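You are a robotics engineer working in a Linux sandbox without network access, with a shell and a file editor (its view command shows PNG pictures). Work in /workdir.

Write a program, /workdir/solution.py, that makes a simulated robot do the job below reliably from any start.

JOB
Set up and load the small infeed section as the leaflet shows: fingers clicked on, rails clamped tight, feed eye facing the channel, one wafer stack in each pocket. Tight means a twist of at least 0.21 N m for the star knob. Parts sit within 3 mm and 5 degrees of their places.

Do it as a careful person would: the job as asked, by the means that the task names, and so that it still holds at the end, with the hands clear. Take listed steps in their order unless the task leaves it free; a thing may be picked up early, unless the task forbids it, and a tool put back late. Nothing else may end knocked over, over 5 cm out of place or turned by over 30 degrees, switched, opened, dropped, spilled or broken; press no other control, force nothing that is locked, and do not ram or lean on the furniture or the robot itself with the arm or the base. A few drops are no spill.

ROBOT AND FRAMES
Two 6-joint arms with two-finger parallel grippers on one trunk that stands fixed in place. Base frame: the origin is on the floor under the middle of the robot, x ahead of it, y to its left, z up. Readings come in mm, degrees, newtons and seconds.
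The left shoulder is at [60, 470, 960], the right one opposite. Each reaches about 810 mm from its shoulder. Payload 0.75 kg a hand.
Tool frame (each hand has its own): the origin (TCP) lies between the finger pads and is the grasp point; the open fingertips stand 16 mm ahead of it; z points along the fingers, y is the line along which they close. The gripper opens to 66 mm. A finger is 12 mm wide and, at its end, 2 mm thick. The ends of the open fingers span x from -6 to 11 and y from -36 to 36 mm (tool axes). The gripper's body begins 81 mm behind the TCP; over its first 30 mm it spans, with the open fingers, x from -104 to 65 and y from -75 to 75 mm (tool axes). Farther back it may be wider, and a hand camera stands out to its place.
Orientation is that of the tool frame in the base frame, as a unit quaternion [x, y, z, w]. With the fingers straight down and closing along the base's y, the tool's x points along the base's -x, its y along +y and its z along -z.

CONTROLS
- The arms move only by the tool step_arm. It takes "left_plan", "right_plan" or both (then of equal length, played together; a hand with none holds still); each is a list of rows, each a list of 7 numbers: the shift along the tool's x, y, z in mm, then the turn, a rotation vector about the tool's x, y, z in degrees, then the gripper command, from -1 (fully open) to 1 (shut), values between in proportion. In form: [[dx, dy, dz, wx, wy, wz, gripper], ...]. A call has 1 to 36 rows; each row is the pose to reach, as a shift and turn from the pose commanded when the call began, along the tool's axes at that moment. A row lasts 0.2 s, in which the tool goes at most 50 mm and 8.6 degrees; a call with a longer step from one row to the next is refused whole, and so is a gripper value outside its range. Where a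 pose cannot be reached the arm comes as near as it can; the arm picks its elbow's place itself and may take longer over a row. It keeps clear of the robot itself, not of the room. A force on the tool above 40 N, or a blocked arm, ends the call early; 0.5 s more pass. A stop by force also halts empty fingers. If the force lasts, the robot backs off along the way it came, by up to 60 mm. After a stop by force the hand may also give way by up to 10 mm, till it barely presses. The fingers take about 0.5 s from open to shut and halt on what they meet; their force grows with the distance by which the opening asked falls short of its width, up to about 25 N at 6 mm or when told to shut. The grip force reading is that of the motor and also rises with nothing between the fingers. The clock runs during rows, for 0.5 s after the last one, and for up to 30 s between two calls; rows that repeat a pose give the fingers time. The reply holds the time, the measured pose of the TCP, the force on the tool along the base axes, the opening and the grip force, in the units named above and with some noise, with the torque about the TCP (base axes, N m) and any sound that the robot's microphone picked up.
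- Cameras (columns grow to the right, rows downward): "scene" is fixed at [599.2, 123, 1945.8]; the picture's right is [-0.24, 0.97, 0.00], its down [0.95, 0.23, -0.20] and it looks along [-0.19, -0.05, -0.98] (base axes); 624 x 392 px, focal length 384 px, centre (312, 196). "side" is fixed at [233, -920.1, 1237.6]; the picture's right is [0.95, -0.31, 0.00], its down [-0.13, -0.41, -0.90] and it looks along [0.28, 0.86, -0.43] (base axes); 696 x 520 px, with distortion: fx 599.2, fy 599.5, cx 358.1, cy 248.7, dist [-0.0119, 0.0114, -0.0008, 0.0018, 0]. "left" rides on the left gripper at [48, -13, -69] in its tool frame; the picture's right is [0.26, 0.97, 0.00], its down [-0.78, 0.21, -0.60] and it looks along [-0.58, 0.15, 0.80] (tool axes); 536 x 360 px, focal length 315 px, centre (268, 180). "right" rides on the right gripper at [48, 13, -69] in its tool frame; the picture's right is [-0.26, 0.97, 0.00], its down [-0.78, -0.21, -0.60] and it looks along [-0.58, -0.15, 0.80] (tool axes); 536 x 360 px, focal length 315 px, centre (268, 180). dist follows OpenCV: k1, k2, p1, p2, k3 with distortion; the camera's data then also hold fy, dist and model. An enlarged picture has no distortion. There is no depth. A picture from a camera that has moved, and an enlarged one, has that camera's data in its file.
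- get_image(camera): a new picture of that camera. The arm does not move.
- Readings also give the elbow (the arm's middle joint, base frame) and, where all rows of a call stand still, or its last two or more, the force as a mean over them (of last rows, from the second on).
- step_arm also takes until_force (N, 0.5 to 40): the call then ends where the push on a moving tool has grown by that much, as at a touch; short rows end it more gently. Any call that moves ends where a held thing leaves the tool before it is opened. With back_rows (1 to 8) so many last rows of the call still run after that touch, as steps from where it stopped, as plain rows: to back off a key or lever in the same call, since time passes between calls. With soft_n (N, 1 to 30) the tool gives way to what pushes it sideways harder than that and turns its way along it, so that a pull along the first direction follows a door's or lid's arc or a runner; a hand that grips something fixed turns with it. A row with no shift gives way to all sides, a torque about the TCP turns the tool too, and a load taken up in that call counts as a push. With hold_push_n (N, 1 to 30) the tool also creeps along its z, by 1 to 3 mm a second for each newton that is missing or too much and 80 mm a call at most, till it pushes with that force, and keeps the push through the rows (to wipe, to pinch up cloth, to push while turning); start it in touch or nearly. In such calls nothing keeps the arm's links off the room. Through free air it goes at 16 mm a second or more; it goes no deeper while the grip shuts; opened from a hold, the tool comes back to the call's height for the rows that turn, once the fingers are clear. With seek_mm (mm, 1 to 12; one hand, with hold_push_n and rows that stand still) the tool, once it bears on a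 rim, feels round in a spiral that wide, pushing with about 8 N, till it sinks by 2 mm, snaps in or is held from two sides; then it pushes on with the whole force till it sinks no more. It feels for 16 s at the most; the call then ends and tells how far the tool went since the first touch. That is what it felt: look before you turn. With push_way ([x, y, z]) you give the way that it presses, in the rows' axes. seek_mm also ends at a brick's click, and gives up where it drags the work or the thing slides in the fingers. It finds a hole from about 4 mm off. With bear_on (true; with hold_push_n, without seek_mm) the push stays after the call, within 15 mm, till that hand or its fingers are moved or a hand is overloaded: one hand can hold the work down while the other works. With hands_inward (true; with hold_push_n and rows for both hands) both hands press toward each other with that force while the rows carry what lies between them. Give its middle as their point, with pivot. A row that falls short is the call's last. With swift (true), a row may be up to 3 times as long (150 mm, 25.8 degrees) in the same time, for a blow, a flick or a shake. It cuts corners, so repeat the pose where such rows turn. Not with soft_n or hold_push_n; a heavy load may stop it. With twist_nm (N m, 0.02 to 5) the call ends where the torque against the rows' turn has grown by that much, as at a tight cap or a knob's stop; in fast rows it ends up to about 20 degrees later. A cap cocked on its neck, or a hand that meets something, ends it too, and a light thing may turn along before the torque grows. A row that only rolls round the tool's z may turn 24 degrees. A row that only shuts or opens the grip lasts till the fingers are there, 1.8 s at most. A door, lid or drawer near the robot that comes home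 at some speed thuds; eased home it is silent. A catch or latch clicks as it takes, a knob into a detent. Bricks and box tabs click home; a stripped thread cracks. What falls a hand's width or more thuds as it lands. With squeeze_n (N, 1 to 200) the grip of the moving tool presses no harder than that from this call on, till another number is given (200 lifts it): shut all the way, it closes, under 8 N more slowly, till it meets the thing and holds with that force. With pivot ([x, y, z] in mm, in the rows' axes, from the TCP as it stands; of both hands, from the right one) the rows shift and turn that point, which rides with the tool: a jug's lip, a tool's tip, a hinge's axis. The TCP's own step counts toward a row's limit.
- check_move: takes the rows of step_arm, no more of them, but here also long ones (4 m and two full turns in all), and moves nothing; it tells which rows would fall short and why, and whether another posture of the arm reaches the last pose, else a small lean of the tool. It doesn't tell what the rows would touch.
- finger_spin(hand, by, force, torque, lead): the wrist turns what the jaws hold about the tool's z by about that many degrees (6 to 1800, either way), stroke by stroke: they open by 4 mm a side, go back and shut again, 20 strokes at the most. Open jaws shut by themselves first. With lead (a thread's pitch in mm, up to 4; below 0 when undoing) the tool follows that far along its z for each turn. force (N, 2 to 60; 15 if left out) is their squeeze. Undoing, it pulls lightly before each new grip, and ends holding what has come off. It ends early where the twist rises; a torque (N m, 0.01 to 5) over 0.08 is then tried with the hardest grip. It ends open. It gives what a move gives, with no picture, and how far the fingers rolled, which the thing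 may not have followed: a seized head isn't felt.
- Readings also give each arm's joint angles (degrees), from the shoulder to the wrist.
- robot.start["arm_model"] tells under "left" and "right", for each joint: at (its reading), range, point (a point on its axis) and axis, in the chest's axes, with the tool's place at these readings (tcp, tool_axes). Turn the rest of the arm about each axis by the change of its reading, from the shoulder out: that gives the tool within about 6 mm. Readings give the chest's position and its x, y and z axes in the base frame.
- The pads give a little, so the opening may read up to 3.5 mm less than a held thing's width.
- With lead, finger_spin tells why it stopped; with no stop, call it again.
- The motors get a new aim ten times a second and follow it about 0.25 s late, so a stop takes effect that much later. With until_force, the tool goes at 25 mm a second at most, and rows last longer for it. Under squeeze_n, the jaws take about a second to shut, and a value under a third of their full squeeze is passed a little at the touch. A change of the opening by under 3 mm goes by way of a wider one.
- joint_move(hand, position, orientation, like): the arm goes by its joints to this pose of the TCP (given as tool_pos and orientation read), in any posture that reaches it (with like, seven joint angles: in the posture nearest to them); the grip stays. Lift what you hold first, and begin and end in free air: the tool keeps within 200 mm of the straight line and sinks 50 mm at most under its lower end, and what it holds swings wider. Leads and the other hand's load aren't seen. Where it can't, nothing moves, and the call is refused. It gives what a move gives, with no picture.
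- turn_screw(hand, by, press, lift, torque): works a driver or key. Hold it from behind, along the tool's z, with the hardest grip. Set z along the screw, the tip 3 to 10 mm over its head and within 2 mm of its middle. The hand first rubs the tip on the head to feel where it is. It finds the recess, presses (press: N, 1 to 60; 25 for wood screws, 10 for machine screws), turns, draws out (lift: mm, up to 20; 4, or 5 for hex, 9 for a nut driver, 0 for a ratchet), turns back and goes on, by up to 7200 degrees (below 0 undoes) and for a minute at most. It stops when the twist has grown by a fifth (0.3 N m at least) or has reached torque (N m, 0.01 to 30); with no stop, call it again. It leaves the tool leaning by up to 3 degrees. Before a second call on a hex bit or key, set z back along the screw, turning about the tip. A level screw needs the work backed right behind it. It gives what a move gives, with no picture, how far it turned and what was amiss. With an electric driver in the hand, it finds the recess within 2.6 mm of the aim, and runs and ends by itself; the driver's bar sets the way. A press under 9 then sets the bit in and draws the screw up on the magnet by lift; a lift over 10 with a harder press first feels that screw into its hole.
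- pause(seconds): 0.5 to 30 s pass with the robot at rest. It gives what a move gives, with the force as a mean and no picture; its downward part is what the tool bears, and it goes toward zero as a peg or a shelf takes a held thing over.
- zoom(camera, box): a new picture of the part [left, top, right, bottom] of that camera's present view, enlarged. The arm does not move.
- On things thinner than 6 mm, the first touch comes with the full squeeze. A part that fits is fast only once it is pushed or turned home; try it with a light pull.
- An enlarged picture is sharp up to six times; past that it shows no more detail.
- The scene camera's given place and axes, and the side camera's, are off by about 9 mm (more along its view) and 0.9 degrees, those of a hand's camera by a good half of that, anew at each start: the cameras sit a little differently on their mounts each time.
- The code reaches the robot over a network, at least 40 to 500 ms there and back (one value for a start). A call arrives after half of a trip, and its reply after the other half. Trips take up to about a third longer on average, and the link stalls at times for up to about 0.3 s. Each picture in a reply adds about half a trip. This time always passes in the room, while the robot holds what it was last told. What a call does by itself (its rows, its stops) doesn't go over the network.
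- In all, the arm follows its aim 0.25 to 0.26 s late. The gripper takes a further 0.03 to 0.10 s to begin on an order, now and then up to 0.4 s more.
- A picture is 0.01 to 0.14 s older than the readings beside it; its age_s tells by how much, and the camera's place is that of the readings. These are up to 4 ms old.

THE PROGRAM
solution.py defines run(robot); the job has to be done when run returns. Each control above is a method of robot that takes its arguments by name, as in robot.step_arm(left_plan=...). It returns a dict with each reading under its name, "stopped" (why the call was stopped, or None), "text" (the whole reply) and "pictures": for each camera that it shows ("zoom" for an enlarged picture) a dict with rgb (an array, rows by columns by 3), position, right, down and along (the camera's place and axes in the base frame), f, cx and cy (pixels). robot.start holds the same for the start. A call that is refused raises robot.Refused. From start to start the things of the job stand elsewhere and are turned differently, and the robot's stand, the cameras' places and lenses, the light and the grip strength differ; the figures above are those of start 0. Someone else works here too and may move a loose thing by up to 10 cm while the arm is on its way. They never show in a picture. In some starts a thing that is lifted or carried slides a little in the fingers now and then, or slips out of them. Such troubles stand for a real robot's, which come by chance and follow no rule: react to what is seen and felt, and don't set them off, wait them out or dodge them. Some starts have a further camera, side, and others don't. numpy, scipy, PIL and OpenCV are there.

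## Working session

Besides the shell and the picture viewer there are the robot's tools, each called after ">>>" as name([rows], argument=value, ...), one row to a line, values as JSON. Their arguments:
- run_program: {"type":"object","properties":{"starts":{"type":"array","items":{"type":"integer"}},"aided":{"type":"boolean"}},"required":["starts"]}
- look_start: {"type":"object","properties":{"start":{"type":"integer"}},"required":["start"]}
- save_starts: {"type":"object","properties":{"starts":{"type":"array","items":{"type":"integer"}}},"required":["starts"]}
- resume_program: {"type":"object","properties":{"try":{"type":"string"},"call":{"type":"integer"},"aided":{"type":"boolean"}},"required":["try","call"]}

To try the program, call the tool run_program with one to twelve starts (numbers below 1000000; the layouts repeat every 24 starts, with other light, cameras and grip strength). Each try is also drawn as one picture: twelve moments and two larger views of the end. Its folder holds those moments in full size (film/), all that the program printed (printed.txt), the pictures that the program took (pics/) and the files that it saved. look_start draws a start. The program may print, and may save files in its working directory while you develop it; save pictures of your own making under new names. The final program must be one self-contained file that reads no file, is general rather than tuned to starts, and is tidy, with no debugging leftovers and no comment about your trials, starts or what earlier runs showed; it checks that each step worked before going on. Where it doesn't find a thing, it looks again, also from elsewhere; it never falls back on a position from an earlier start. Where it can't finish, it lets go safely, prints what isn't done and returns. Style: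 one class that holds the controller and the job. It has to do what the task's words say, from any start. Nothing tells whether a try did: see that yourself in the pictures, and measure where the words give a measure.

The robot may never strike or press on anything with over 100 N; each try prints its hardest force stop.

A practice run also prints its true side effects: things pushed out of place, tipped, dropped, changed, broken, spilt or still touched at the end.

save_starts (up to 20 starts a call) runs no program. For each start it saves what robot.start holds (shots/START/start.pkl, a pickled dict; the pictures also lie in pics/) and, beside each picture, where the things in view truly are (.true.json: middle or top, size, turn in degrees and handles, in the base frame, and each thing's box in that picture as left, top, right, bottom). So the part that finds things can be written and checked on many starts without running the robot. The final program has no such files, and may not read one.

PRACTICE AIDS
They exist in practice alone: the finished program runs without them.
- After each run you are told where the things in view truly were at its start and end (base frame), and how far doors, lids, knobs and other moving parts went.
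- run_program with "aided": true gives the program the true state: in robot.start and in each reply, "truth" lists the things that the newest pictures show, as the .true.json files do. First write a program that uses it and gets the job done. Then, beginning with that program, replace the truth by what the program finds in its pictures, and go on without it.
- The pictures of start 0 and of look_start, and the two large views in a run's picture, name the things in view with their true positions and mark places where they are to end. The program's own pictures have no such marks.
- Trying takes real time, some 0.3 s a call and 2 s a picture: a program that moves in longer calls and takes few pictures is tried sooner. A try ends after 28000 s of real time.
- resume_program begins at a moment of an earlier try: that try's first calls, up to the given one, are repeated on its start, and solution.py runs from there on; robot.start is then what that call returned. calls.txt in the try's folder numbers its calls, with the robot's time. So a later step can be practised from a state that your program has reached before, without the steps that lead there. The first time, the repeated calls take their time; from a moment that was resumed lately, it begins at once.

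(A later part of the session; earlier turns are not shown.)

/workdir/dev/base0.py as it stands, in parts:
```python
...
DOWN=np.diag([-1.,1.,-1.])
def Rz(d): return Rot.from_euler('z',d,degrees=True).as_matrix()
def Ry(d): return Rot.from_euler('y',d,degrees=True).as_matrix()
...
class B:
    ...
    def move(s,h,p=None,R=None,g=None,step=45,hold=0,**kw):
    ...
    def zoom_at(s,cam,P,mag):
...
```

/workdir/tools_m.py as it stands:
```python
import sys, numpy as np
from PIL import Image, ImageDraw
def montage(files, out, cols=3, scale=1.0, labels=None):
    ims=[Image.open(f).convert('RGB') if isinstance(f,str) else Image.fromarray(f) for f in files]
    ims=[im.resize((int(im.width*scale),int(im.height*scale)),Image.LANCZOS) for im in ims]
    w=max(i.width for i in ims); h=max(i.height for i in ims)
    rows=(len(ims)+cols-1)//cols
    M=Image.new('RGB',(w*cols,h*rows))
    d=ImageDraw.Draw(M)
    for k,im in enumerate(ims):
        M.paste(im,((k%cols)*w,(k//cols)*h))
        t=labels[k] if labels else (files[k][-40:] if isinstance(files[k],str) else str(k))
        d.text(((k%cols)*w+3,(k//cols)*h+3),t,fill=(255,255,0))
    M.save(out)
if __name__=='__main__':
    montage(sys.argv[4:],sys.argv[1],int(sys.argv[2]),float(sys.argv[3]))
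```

View /workdir/tmp/m1.png

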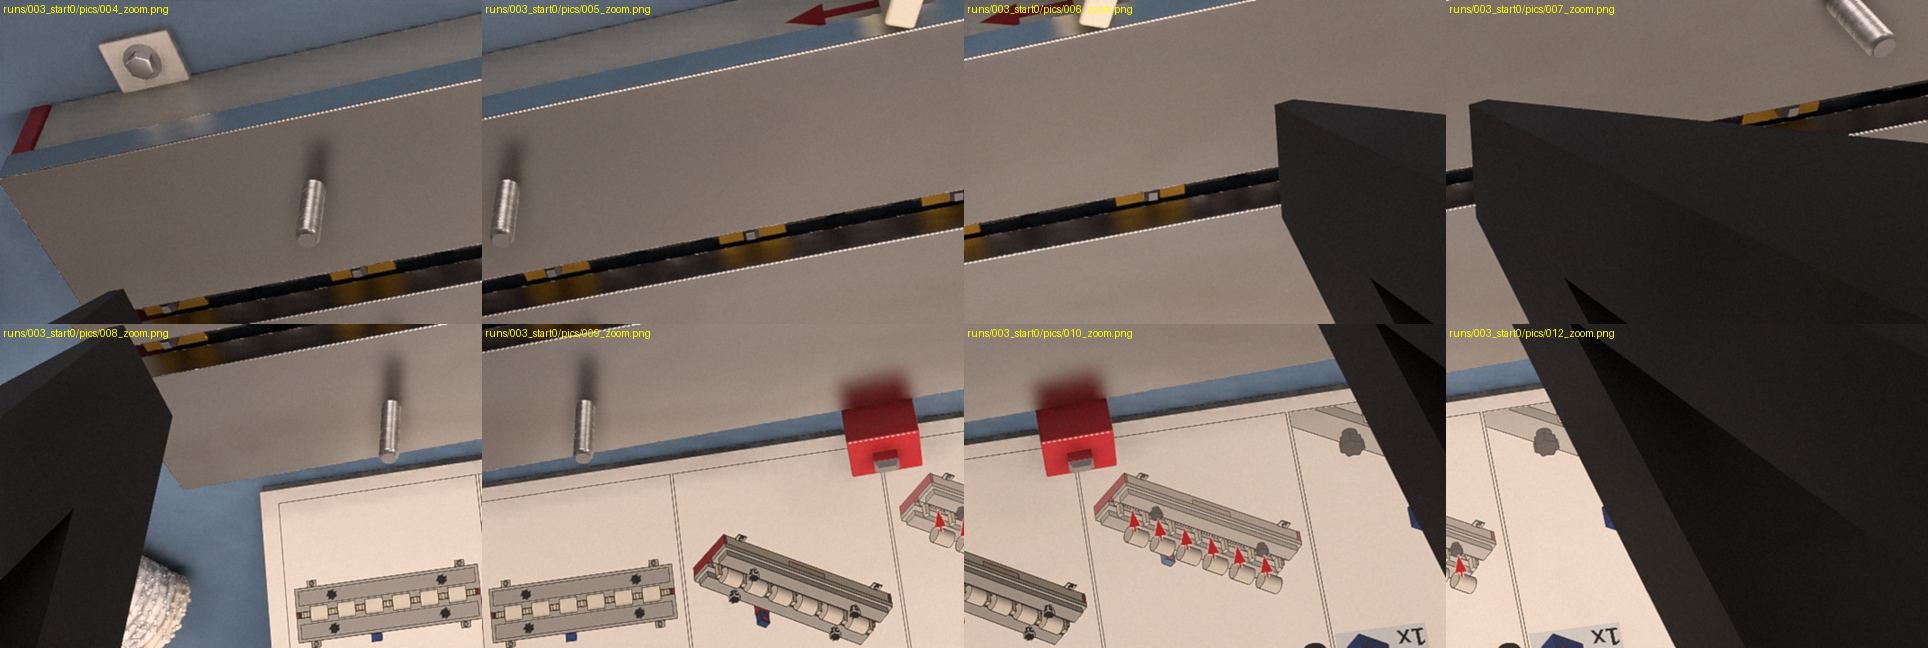

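View /workdir/tmp/m2.png

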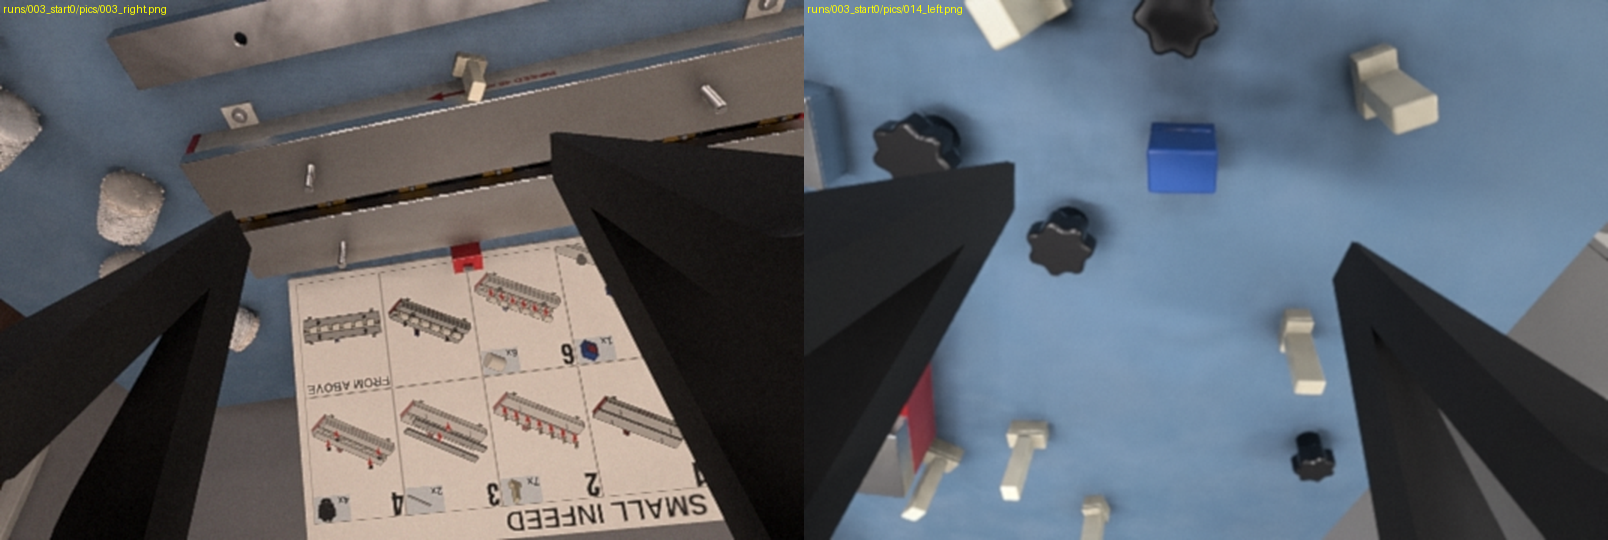

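```bash
cd /workdir; cat dev/base0.py > solution.py; cat >> solution.py <<'EOF'
import time
def run(robot):
    b=B(robot)
    t=time.time()
    r=b.move('left',[300,400,1050],DOWN)
    r=b.move('right',[560,-90,960],Rz(14)@Ry(-40)@DOWN)
    print(time.time()-t)
    r=robot.get_image(camera='right')
    print(time.time()-t)
    for v in (10,90,170,250):
      for u in (130,240,350):
        r=robot.zoom(camera='right',box=[u-10,v-10,u+134-10,v+90-10])
    print(time.time()-t)
    r=b.move('left',[380,400,860],DOWN)
    for P in ([378,474,764],[387,337,764],[373,389,753],[430,405,753],[517,495,764]):
        b.zoom_at('left',P,3)
EOF
```

```text
(no output)
```

>>> run_program(starts=[0])

```text
start 0: the program ran to its end; ended at 10 s after 22 calls; force stops 0; side effects: none; picture: runs/004_start0/film.png
truly, at the start (base frame, mm): short guide rail middle [377.0, -34.0, 749.0], turned -94.0 degrees; short guide rail middle [459.0, 10.0, 749.0], turned -90.0 degrees; small wafer stack middle [578.0, -315.0, 764.0], turned -43.0 degrees; small wafer stack middle [478.0, -369.0, 764.0], turned 111.0 degrees; small wafer stack middle [448.0, -478.0, 764.0], turned -47.0 degrees; small wafer stack middle [405.0, -347.0, 764.0], turned -89.0 degrees; small wafer stack middle [774.0, -312.0, 764.0], turned -152.0 degrees; small wafer stack middle [673.0, -373.0, 764.0], turned -14.0 degrees; pusher finger middle [655.0, 353.0, 764.0], turned -80.0 degrees; pusher finger middle [517.0, 495.0, 764.0], turned 12.0 degrees; pusher finger middle [747.0, 413.0, 764.0], turned 25.0 degrees; pusher finger middle [694.0, 295.0, 764.0], turned 61.0 degrees; pusher finger middle [378.0, 474.0, 764.0], turned -145.0 degrees; pusher finger middle [387.0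, 337.0, 764.0], turned 129.0 degrees; pusher finger middle [520.0, 16.0, 764.0], turned 68.0 degrees; star knob middle [373.0, 389.0, 753.0], turned 138.0 degrees
truly, at the end (base frame, mm): short guide rail middle [377.0, -34.0, 749.0], turned -94.0 degrees; short guide rail middle [459.0, 10.0, 749.0], turned -90.0 degrees; small wafer stack middle [578.0, -315.0, 764.0], turned -43.0 degrees; small wafer stack middle [478.0, -369.0, 764.0], turned 111.0 degrees; small wafer stack middle [448.0, -478.0, 764.0], turned -47.0 degrees; small wafer stack middle [405.0, -347.0, 764.0], turned -89.0 degrees; small wafer stack middle [774.0, -312.0, 764.0], turned -152.0 degrees; small wafer stack middle [673.0, -373.0, 764.0], turned -14.0 degrees; pusher finger middle [655.0, 353.0, 764.0], turned -80.0 degrees; pusher finger middle [517.0, 495.0, 764.0], turned 12.0 degrees; pusher finger middle [747.0, 413.0, 764.0], turned 25.0 degrees; pusher finger middle [694.0, 295.0, 764.0], turned 61.0 degrees; pusher finger middle [378.0, 474.0, 764.0], turned -145.0 degrees; pusher finger middle [387.0, 337.0, 764.0], turned 129.0 degrees; pusher finger middle [520.0, 16.0, 764.0], turned 68.0 degrees; star knob middle [373.0, 389.0, 753.0], turned 138.0 degrees
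left t 1.6 cmd [ 300.  400. 1050.] err [ 1.2 -0.4 -2.4] rot [0.   0.69 0.11] F [10.2, -3.0, 5.4] T [0.08, 0.3, 0.02] op 66.0 None []
right t 3.7 cmd [560. -90. 960.] err [-4.5 -2.4  3.3] rot [ 0.49  0.6  -0.1 ] F [-4.0, -3.4, 2.7] T [-0.1, 0.26, -0.14] op 66.0 None []
1.4796433448791504
1.9514508247375488
6.138439178466797
left t 8.6 cmd [380. 400. 860.] err [ 1.5 -4.   6.7] rot [-0.34 -0.46  0.23] F [0.2, -1.3, 4.3] T [0.14, 0.26, -0.05] op 66.0 None []
```

```bash
cd /workdir; R=$(ls -d runs/* | tail -1); cut -c1-300 $R/printed.txt; ls $R/pics/*.png;  python3 tools_m.py tmp/m2.png 2 1.5 $(ls $R/pics/*{right,left}.png | grep -v 000_)
```

```text
left t 1.6 cmd [ 300.  400. 1050.] err [ 1.2 -0.4 -2.4] rot [0.   0.69 0.11] F [10.2, -3.0, 5.4] T [0.08, 0.3, 0.02] op 66.0 None []
right t 3.7 cmd [560. -90. 960.] err [-4.5 -2.4  3.3] rot [ 0.49  0.6  -0.1 ] F [-4.0, -3.4, 2.7] T [-0.1, 0.26, -0.14] op 66.0 None []
1.4796433448791504
1.9514508247375488
6.138439178466797
left t 8.6 cmd [380. 400. 860.] err [ 1.5 -4.   6.7] rot [-0.34 -0.46  0.23] F [0.2, -1.3, 4.3] T [0.14, 0.26, -0.05] op 66.0 None []
runs/004_start0/pics/000_left.png
runs/004_start0/pics/000_right.png
runs/004_start0/pics/000_scene.png
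runs/004_start0/pics/000_side.png
runs/004_start0/pics/003_right.png
runs/004_start0/pics/004_zoom.png
runs/004_start0/pics/005_zoom.png
runs/004_start0/pics/006_zoom.png
runs/004_start0/pics/007_zoom.png
runs/004_start0/pics/008_zoom.png
runs/004_start0/pics/010_zoom.png
runs/004_start0/pics/011_zoom.png
runs/004_start0/pics/012_zoom.png
runs/004_start0/pics/013_zoom.png
runs/004_start0/pics/014_zoom.png
runs/004_start0/pics/015_zoom.png
runs/004_start0/pics/016_zoom.png
runs/004_start0/pics/018_left.png
runs/004_start0/pics/019_zoom.png
runs/004_start0/pics/020_zoom.png
runs/004_start0/pics/021_zoom.png
runs/004_start0/pics/022_zoom.png
runs/004_start0/pics/023_zoom.png
```

View /workdir/tmp/m2.png

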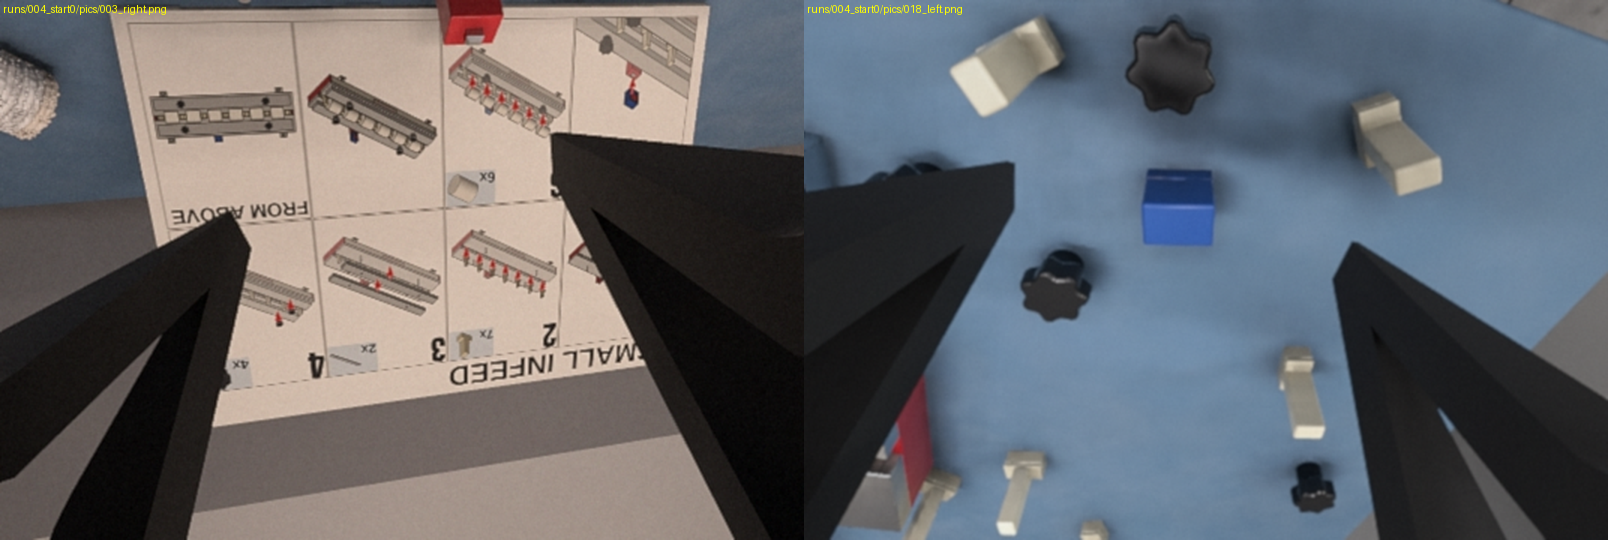

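```bash
cd /workdir; R=$(ls -d runs/* | tail -1); python3 - <<EOF
import json,glob,cv2,numpy as np
fs=sorted(glob.glob('$R/pics/*zoom.png'))
M=np.zeros((1440,2144,3),np.uint8)
for f in fs[:12]:
    j=json.load(open(f[:-3]+'json')); im=cv2.imread(f)
    s=315.4*4/j['f']
    A=np.array([[s,0,1072-s*j['cx']],[0,s,720-s*j['cy']]])
    cv2.warpAffine(im,A,(2144,1440),M,borderMode=cv2.BORDER_TRANSPARENT)
cv2.imwrite('tmp/m1.png',M[:1040,480:1900][::-1,::-1])
from tools_m import montage
montage(fs[12:],'tmp/m2.png',3)
EOF
```

```text
(no output)
```

View /workdir/tmp/m1.png

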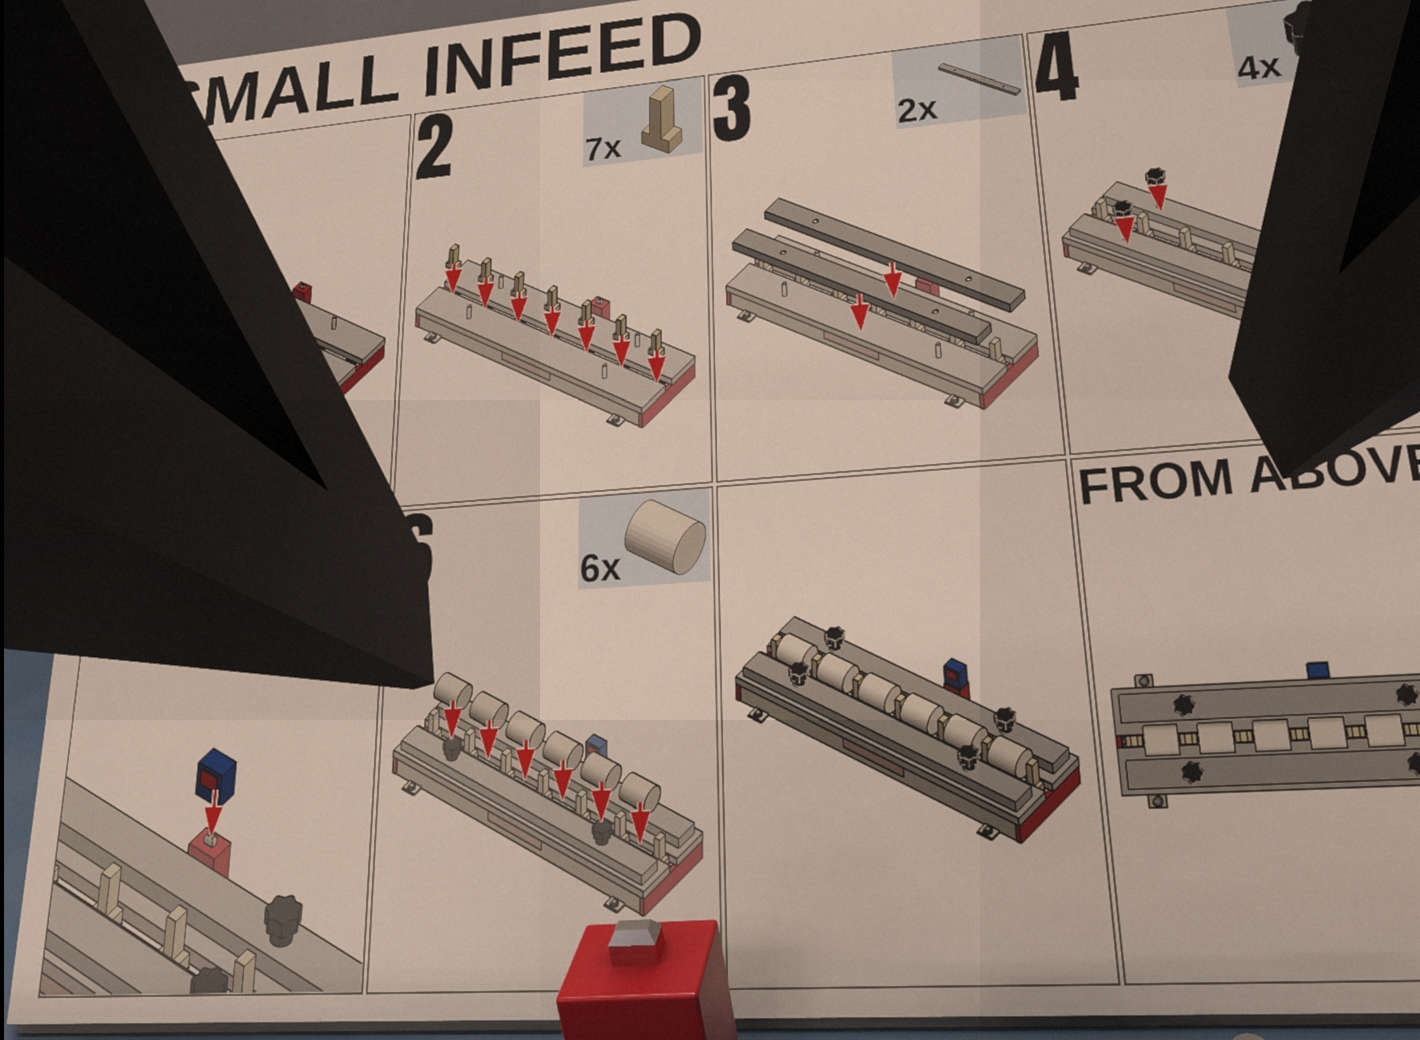

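View /workdir/tmp/m2.png

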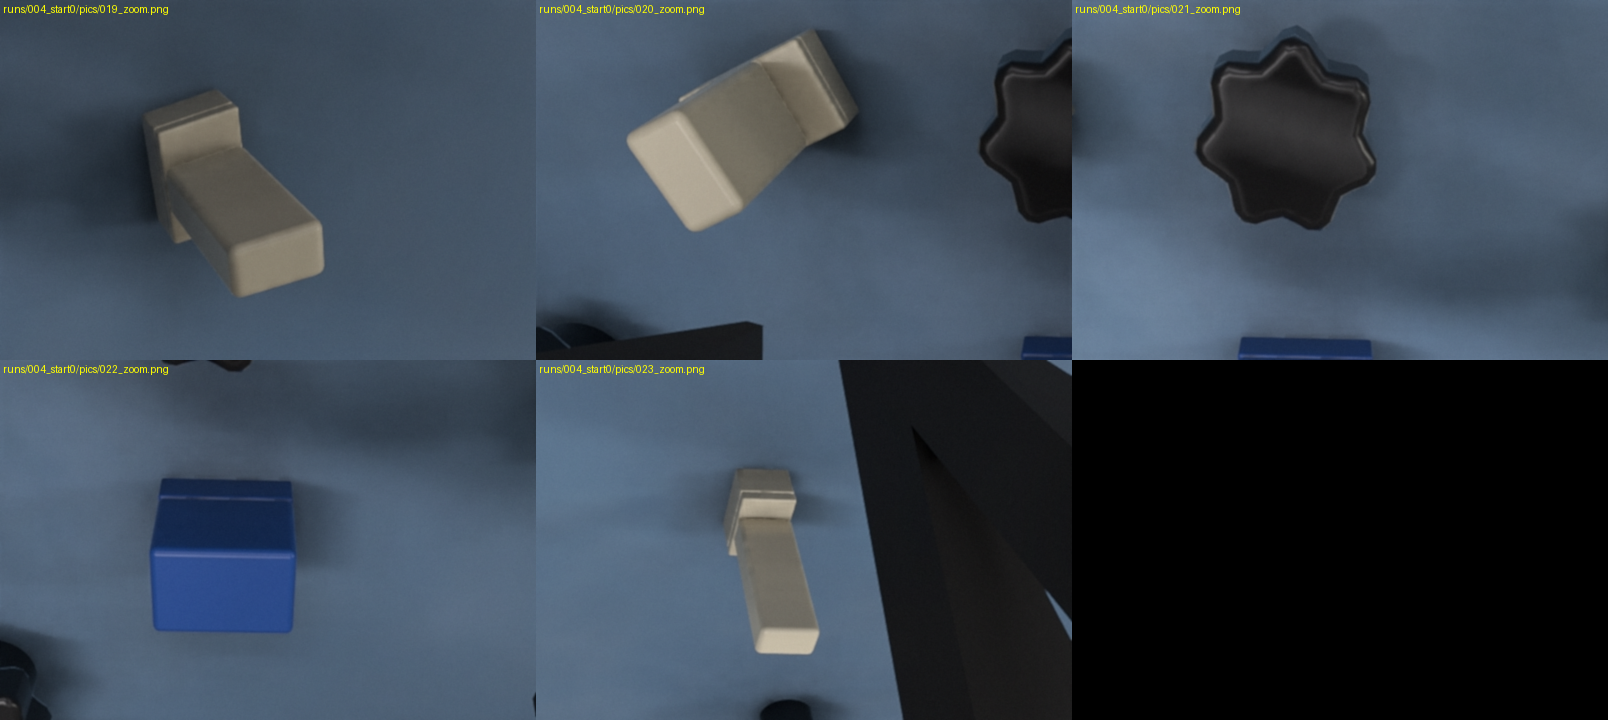

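```bash
cd /workdir; cat > dev/kin.py <<'EOF'
import numpy as np, pickle
from scipy.spatial.transform import Rotation as Rot
np.set_printoptions(precision=2,suppress=True,linewidth=200)
DOWN=np.diag([-1.,1.,-1.])
def Rz(d):
    c,s=np.cos(np.radians(d)),np.sin(np.radians(d)); return np.array([[c,-s,0],[s,c,0],[0,0,1.]])
def Ry(d):
    c,s=np.cos(np.radians(d)),np.sin(np.radians(d)); return np.array([[c,0,s],[0,1.,0],[-s,0,c]])
def Rx(d):
    c,s=np.cos(np.radians(d)),np.sin(np.radians(d)); return np.array([[1.,0,0],[0,c,-s],[0,s,c]])
SG={'left':-1,'right':1}
def fk(h,q):
    s=SG[h]; p=np.array([60.,-470.*s,960.])
    R=Rz(s*q[0])@Ry(q[1]); p=p+R@[59.55,0,300]
    R=R@Ry(q[2]); p=p+R@[0,0,300]
    R=R@Rz(s*q[3])@Ry(q[4])@Rz(s*q[5]); p=p+R@[0,0,199.8]
    return p,R
def ik(h,p,R):
    s=SG[h]; w=p-R[:,2]*199.8-np.array([60.,-470.*s,960.])
    az=np.degrees(np.arctan2(w[1],w[0])); r=np.hypot(w[0],w[1]); d=np.linalg.norm(w)
    a=np.hypot(59.55,300); off=np.degrees(np.arctan2(59.55,300))
    c=(d*d-a*a-300**2)/(2*a*300)
    if abs(c)>1: return None
    e=np.arccos(c)
    q1=np.degrees(np.arctan2(r,w[2])-np.arctan2(300*np.sin(e),a+300*c))-off
    q2=np.degrees(e)+off
    M=(Rz(az)@Ry(q1+q2)).T@R
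    return np.array([s*az,q1,q2,s*np.degrees(np.arctan2(M[1,2],M[0,2])),np.degrees(np.arccos(np.clip(M[2,2],-1,1))),s*np.degrees(np.arctan2(M[2,1],-M[2,0]))])
def lean(h,p,tilt,roll=0):
    az=np.degrees(np.arctan2(p[1]+470*SG[h],p[0]-60))
    return Rz(az)@Ry(-tilt)@DOWN@Rz(roll)
class B:
    def __init__(s,robot):
        s.r=robot; s.last=robot.start
        s.cmd={h:s.pose(h) for h in('left','right')}
        s.g={h:-1. for h in s.cmd}; s.log=[]; s.quiet=False
    def pose(s,h):
        return np.array(s.last[h+'_tool_pos'],float),Rot.from_quat(s.last[h+'_orientation']).as_matrix()
    def q(s,h): return np.delete(s.last[h+'_joint angles'],2)
    def show(s,h,tag=''):
        p,R=s.cmd[h]; pm,Rm=s.pose(h)
        qc=ik(h,p,R)
        extra=[l for l in s.last['text'].split('\n') if not l.startswith(('left_','right_','chest','time_s')) and 'joints allow' not in l]
        s.log.append(dict(kind='move',h=h,cmd=s.cmd[h],reply={k:v for k,v in s.last.items() if k!='pictures'}))
        if not s.quiet: print(tag,h[0],s.last['time_s'],p.round(1),'err',pm-p,'dq',None if qc is None else s.q(h)-qc,'F',s.last[h+'_force'],'T',s.last[h+'_torque'],'op',s.last[h+'_opening'],s.last[h+'_gripper_force'],s.last['stopped'] or '',extra or '')
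    def move(s,h,p=None,R=None,g=None,step=45,hold=0,**kw):
        p0,R0=s.cmd[h]
        p=p0 if p is None else np.array(p,float); R=R0 if R is None else R
        if g is not None: s.g[h]=g
        d=R0.T@(p-p0); w=Rot.from_matrix(R0.T@R).as_rotvec(degrees=True)
        n=int(max(1,np.ceil(np.linalg.norm(d)/step),np.ceil(np.linalg.norm(w)/8)))
        rows=[[*(d*k/n),*(w*k/n),s.g[h]] for k in range(1,n+1)]
        rows+= [rows[-1]]*hold
        rows=[[float(x) for x in r] for r in rows]
        s.last=s.r.step_arm(**{h+'_plan':rows},**kw)
        s.cmd[h]=(p,R); s.show(h)
        return s.last
    def jm(s,h,p,R):
        p=np.array(p,float)
        q=ik(h,p,R)
        s.last=s.r.joint_move(hand=h,position=p.tolist(),orientation=Rot.from_matrix(R).as_quat().tolist(),like=np.insert(q,2,0).tolist())
        s.cmd[h]=(p,R); s.show(h,'JM')
        return s.last
    def pic(s,cam,box=None):
        r=s.r.get_image(camera=cam) if box is None else s.r.zoom(camera=cam,box=box)
        pic=r['pictures'][cam if box is None else 'zoom']
        s.log.append(dict(kind='pic',cam=cam,pic=pic,reply={k:v for k,v in s.last.items() if k!='pictures'},cmd=dict(s.cmd),truth=r.get('truth')))
        if box is None: s.lp=pic
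        return pic
    def zoom_at(s,cam,P,mag,pic=None):
        pic=pic or s.lp
        d=np.array(P)-pic['position']
        u=pic['cx']+pic['f']*(d@pic['right'])/(d@pic['along']); v=pic['cy']+pic['f']*(d@pic['down'])/(d@pic['along'])
        H,W=pic['rgb'].shape[:2]; w=W/mag/2; h=H/mag/2
        u=np.clip(u,w,W-w); v=np.clip(v,h,H-h)
        return s.pic(cam,[int(u-w),int(v-h),int(u+w),int(v+h)])
    def save(s): pickle.dump(s.log,open('log.pkl','wb'))
EOF
python3 - <<'EOF'
import sys; sys.path.insert(0,'dev')
from kin import *
import cv2
for i in range(20):
    s=pickle.load(open(f'shots/{i}/start.pkl','rb'))
    out=[]
    for h in SG:
        q=np.delete(s['arm_model'][h]['at'],2); p,R=fk(h,q)
        out+=[p-s[h+'_tool_pos']]
    pic=s['pictures']['scene']; im=pic['rgb'].astype(float)
    r,g,b=im[...,0],im[...,1],im[...,2]
    m=((r>1.8*g)&(r>1.6*b)&(r>110)).astype(np.uint8)
    n,l,st,c=cv2.connectedComponentsWithStats(m); k=1+np.argmax(st[1:,4]); u,v=c[k]
    d=pic['along']+pic['right']*(u-pic['cx'])/pic['f']+pic['down']*(v-pic['cy'])/pic['f']
    P=pic['position']+d*(805-pic['position'][2])/d[2]
    t=__import__('json').load(open(f'shots/{i}/pics/000_scene.true.json'))['things']
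    dist=lambda c:min(np.hypot(c[0]-60,c[1]-470),np.hypot(c[0]-60,c[1]+470))
    print(i,*out,'post',P.round(),round(dist(P)),'max reach of parts',[(x['name'][-6:],round(dist(x['centre']))) for x in t if dist(x['centre'])>690], 'min',min(round(dist(x['centre'])) for x in t),'side' in s['pictures'], [k for k,v in s['pictures'].items() if 'dist' in v])
EOF
cat dev/kin.py > solution.py; cat >> solution.py <<'EOF'
import time
def run(robot):
    b=B(robot); h='left'
    t=time.time()
    b.jm('right',[300,-400,1000],DOWN)
    P=np.array([540,150,860.]); R=lean(h,P,20)
    b.jm(h,P,R)
    print(time.time()-t)
    b.move(h,hold=3)
    b.move(h,hold=10)
    q=ik(h,P,R); print(q)
    for j in range(6):
        for d in (0.3,0.3,0.3,1,-0.3,-0.3,-0.3,-0.3,-0.7):
            q[j]+=d*(1 if j<3 else 2); b.move(h,*fk(h,q))
        print()
    print(time.time()-t)
    b.save()
EOF
```

```text
0 [-0.17  0.09 -0.2 ] [-0.03 -0.08 -0.16] post [683.  -8. 805.] 776 max reach of parts [(' stack', 731)] min 318 True ['side']
1 [-0.31 -0.08 -0.12] [-0.13  0.01 -0.16] post [591. -55. 805.] 674 max reach of parts [] min 252 True ['side']
2 [ 0.02 -0.09 -0.18] [ 0.09 -0.01 -0.03] post [602. -39. 805.] 693 max reach of parts [] min 260 True ['side']
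3 [-0.06 -0.1  -0.22] [ 0.05 -0.09 -0.09] post [631.  -3. 805.] 738 max reach of parts [] min 303 True ['side']
4 [-0.27 -0.04 -0.12] [-0.13  0.2  -0.18] post [632. -74. 805.] 696 max reach of parts [('finger', 727)] min 320 True ['side']
5 [ 0.1  -0.12 -0.29] [-0.07 -0.07  0.16] post [692.  -9. 805.] 782 max reach of parts [('finger', 699)] min 364 True ['side']
6 [-0.04  0.05 -0.03] [-0.23  0.13 -0.11] post [ 590. -125.  805.] 633 max reach of parts [] min 210 True ['side']
7 [-0.18  0.11 -0.15] [-0.02 -0.06  0.01] post [639.   2. 805.] 745 max reach of parts [(' stack', 746)] min 266 True ['side']
8 [ 0.11 -0.24  0.07] [-0.31 -0.14 -0.06] post [590. -48. 805.] 678 max reach of parts [] min 230 True ['side']
9 [ 0.06 -0.12 -0.16] [-0.07  0.1   0.06] post [665. -60. 805.] 731 max reach of parts [(' stack', 698)] min 291 True ['side']
10 [ 0.15 -0.08 -0.08] [-0.11 -0.01 -0.17] post [652.  38. 805.] 733 max reach of parts [('finger', 703)] min 311 True ['side']
11 [-0.09 -0.07 -0.12] [ 0.09  0.24 -0.23] post [627. -27. 805.] 719 max reach of parts [(' stack', 697)] min 274 True ['side']Traceback (most recent call last):
  File "<stdin>", line 13, in <module>
    return _wrapfunc(a, 'argmax', axis=axis, out=out, **kwds)
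    return bound(*args, **kwds)
ValueError: attempt to get argmax of an empty sequence
```

>>> run_program(starts=[0])

```text
start 0: the program ran to its end; ended at 56 s after 58 calls; force stops 0; side effects: none; picture: runs/005_start0/film.png
truly, at the start (base frame, mm): short guide rail middle [377.0, -34.0, 749.0], turned -94.0 degrees; short guide rail middle [459.0, 10.0, 749.0], turned -90.0 degrees; small wafer stack middle [578.0, -315.0, 764.0], turned -43.0 degrees; small wafer stack middle [478.0, -369.0, 764.0], turned 111.0 degrees; small wafer stack middle [448.0, -478.0, 764.0], turned -47.0 degrees; small wafer stack middle [405.0, -347.0, 764.0], turned -89.0 degrees; small wafer stack middle [774.0, -312.0, 764.0], turned -152.0 degrees; small wafer stack middle [673.0, -373.0, 764.0], turned -14.0 degrees; pusher finger middle [655.0, 353.0, 764.0], turned -80.0 degrees; pusher finger middle [517.0, 495.0, 764.0], turned 12.0 degrees; pusher finger middle [747.0, 413.0, 764.0], turned 25.0 degrees; pusher finger middle [694.0, 295.0, 764.0], turned 61.0 degrees; pusher finger middle [378.0, 474.0, 764.0], turned -145.0 degrees; pusher finger middle [387.0, 337.0, 764.0], turned 129.0 degrees; pusher finger middle [520.0, 16.0, 764.0], turned 68.0 degrees; star knob middle [373.0, 389.0, 753.0], turned 138.0 degrees
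truly, at the end (base frame, mm): short guide rail middle [377.0, -34.0, 749.0], turned -94.0 degrees; short guide rail middle [459.0, 10.0, 749.0], turned -90.0 degrees; small wafer stack middle [578.0, -315.0, 764.0], turned -43.0 degrees; small wafer stack middle [478.0, -369.0, 764.0], turned 111.0 degrees; small wafer stack middle [448.0, -478.0, 764.0], turned -47.0 degrees; small wafer stack middle [405.0, -347.0, 764.0], turned -89.0 degrees; small wafer stack middle [774.0, -312.0, 764.0], turned -152.0 degrees; small wafer stack middle [673.0, -373.0, 764.0], turned -14.0 degrees; pusher finger middle [655.0, 353.0, 764.0], turned -80.0 degrees; pusher finger middle [517.0, 495.0, 764.0], turned 12.0 degrees; pusher finger middle [747.0, 413.0, 764.0], turned 25.0 degrees; pusher finger middle [694.0, 295.0, 764.0], turned 61.0 degrees; pusher finger middle [378.0, 474.0, 764.0], turned -145.0 degrees; pusher finger middle [387.0, 337.0, 764.0], turned 129.0 degrees; pusher finger middle [520.0, 16.0, 764.0], turned 68.0 degrees; star knob middle [373.0, 389.0, 753.0], turned 138.0 degrees
  2.41 -21.11] dq [ 0.01  2.07  0.19  0.    0.04 -0.1 ] F [-0.2, 0.0, -3.2] T [-0.19, -0.27, 0.03] op 66.0 0.0  
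 l 42.5 [535.1 153.3 857.9] err [ -4.47   2.71 -21.05] dq [ 0.01  1.97  0.19  0.    0.14 -0.1 ] F [0.3, 0.8, -2.9] T [-0.25, -0.2, 0.01] op 66.0 0.0  
 l 43.4 [529.5 157.  855.9] err [ -3.42   1.61 -21.28] dq [ 0.01  1.97  0.39  0.   -0.66 -0.1 ] F [12.1, -7.5, -2.4] T [-0.22, -0.21, 0.03] op 66.0 0.0  
 l 44.3 [531.2 155.9 856.5] err [ -6.09   3.53 -21.98] dq [ 0.01  1.97  0.49  0.    0.24 -0.1 ] F [-2.8, 1.6, -3.6] T [-0.26, -0.23, 0.0] op 66.0 0.1  
 l 45.3 [532.9 154.8 857.1] err [ -6.05   3.64 -21.89] dq [ 0.01  1.97  0.39  0.1   0.24 -0.3 ] F [7.7, -5.8, -1.5] T [0.29, 0.24, -0.02] op 66.0 0.0  
 l 46.1 [534.5 153.7 857.7] err [ -6.71   4.24 -22.23] dq [ 0.01  1.97  0.39  0.1   0.64 -0.3 ] F [2.6, -1.7, -1.9] T [0.11, 0.39, 0.04] op 66.0 0.1  
 l 47.0 [536.2 152.6 858.4] err [ -5.87   4.34 -22.99] dq [ 0.01  1.97  0.69  0.   -0.16 -0.3 ] F [10.3, -5.8, -2.6] T [0.12, 0.38, 0.06] op 66.0 0.0  
 l 47.9 [540. 150. 860.] err [ -6.5   4.2 -23.4] dq [ 0.01  1.87  0.69  0.2   0.14 -0.4 ] F [8.0, -6.7, -2.1] T [0.26, 0.27, -0.02] op 66.0 0.2  

 l 48.7 [540. 150. 860.] err [ -5.8   4.3 -22.9] dq [ 0.01  1.87  0.69  0.   -0.06 -0.4 ] F [-3.0, 2.7, -4.1] T [-0.05, -0.25, -0.05] op 66.0 0.0  
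 l 49.5 [540. 150. 860.] err [ -5.6   4.2 -22.6] dq [ 0.01  1.87  0.69 -0.1  -0.06  0.  ] F [-4.1, 3.4, -4.8] T [-0.22, -0.15, 0.05] op 66.0 0.1  
 l 50.5 [540. 150. 860.] err [ -5.3   4.2 -22.1] dq [ 0.01  1.87  0.59 -0.1  -0.06 -0.3 ] F [-4.0, 3.5, -4.5] T [-0.1, -0.29, -0.06] op 66.0 0.1  
 l 51.3 [540. 150. 860.] err [ -6.    4.3 -21.9] dq [ 0.01  1.87  0.49 -0.1   0.34 -0.3 ] F [-7.1, 4.9, -4.0] T [-0.23, -0.26, -0.02] op 66.0 0.1  
 l 52.2 [540. 150. 860.] err [ -5.    3.9 -21.3] dq [ 0.01  1.87  0.49 -0.1   0.04  0.1 ] F [7.5, -4.3, -0.9] T [0.24, 0.31, 0.05] op 66.0 0.0  
 l 53.1 [540. 150. 860.] err [ -5.5   4.2 -21. ] dq [ 0.01  1.87  0.39 -0.1   0.44  0.2 ] F [-8.2, 5.2, -4.5] T [-0.15, -0.31, 0.0] op 66.0 0.0  
 l 54.0 [540. 150. 860.] err [ -4.5   3.2 -20.3] dq [0.01 1.87 0.39 0.   0.04 0.3 ] F [-0.9, 1.2, -2.9] T [-0.11, -0.24, 0.0] op 66.0 0.1  
 l 54.8 [540. 150. 860.] err [ -4.7   3.3 -20.2] dq [0.01 1.77 0.39 0.   0.14 0.2 ] F [-3.1, 2.1, -4.2] T [-0.19, -0.29, 0.02] op 66.0 0.0  
 l 55.7 [540. 150. 860.] err [ -4.5   3.1 -20.4] dq [ 0.01  1.77  0.39  0.   -0.06  0.  ] F [12.5, -8.4, -0.9] T [0.24, 0.29, 0.01] op 66.0 0.0  

23.871748208999634
```

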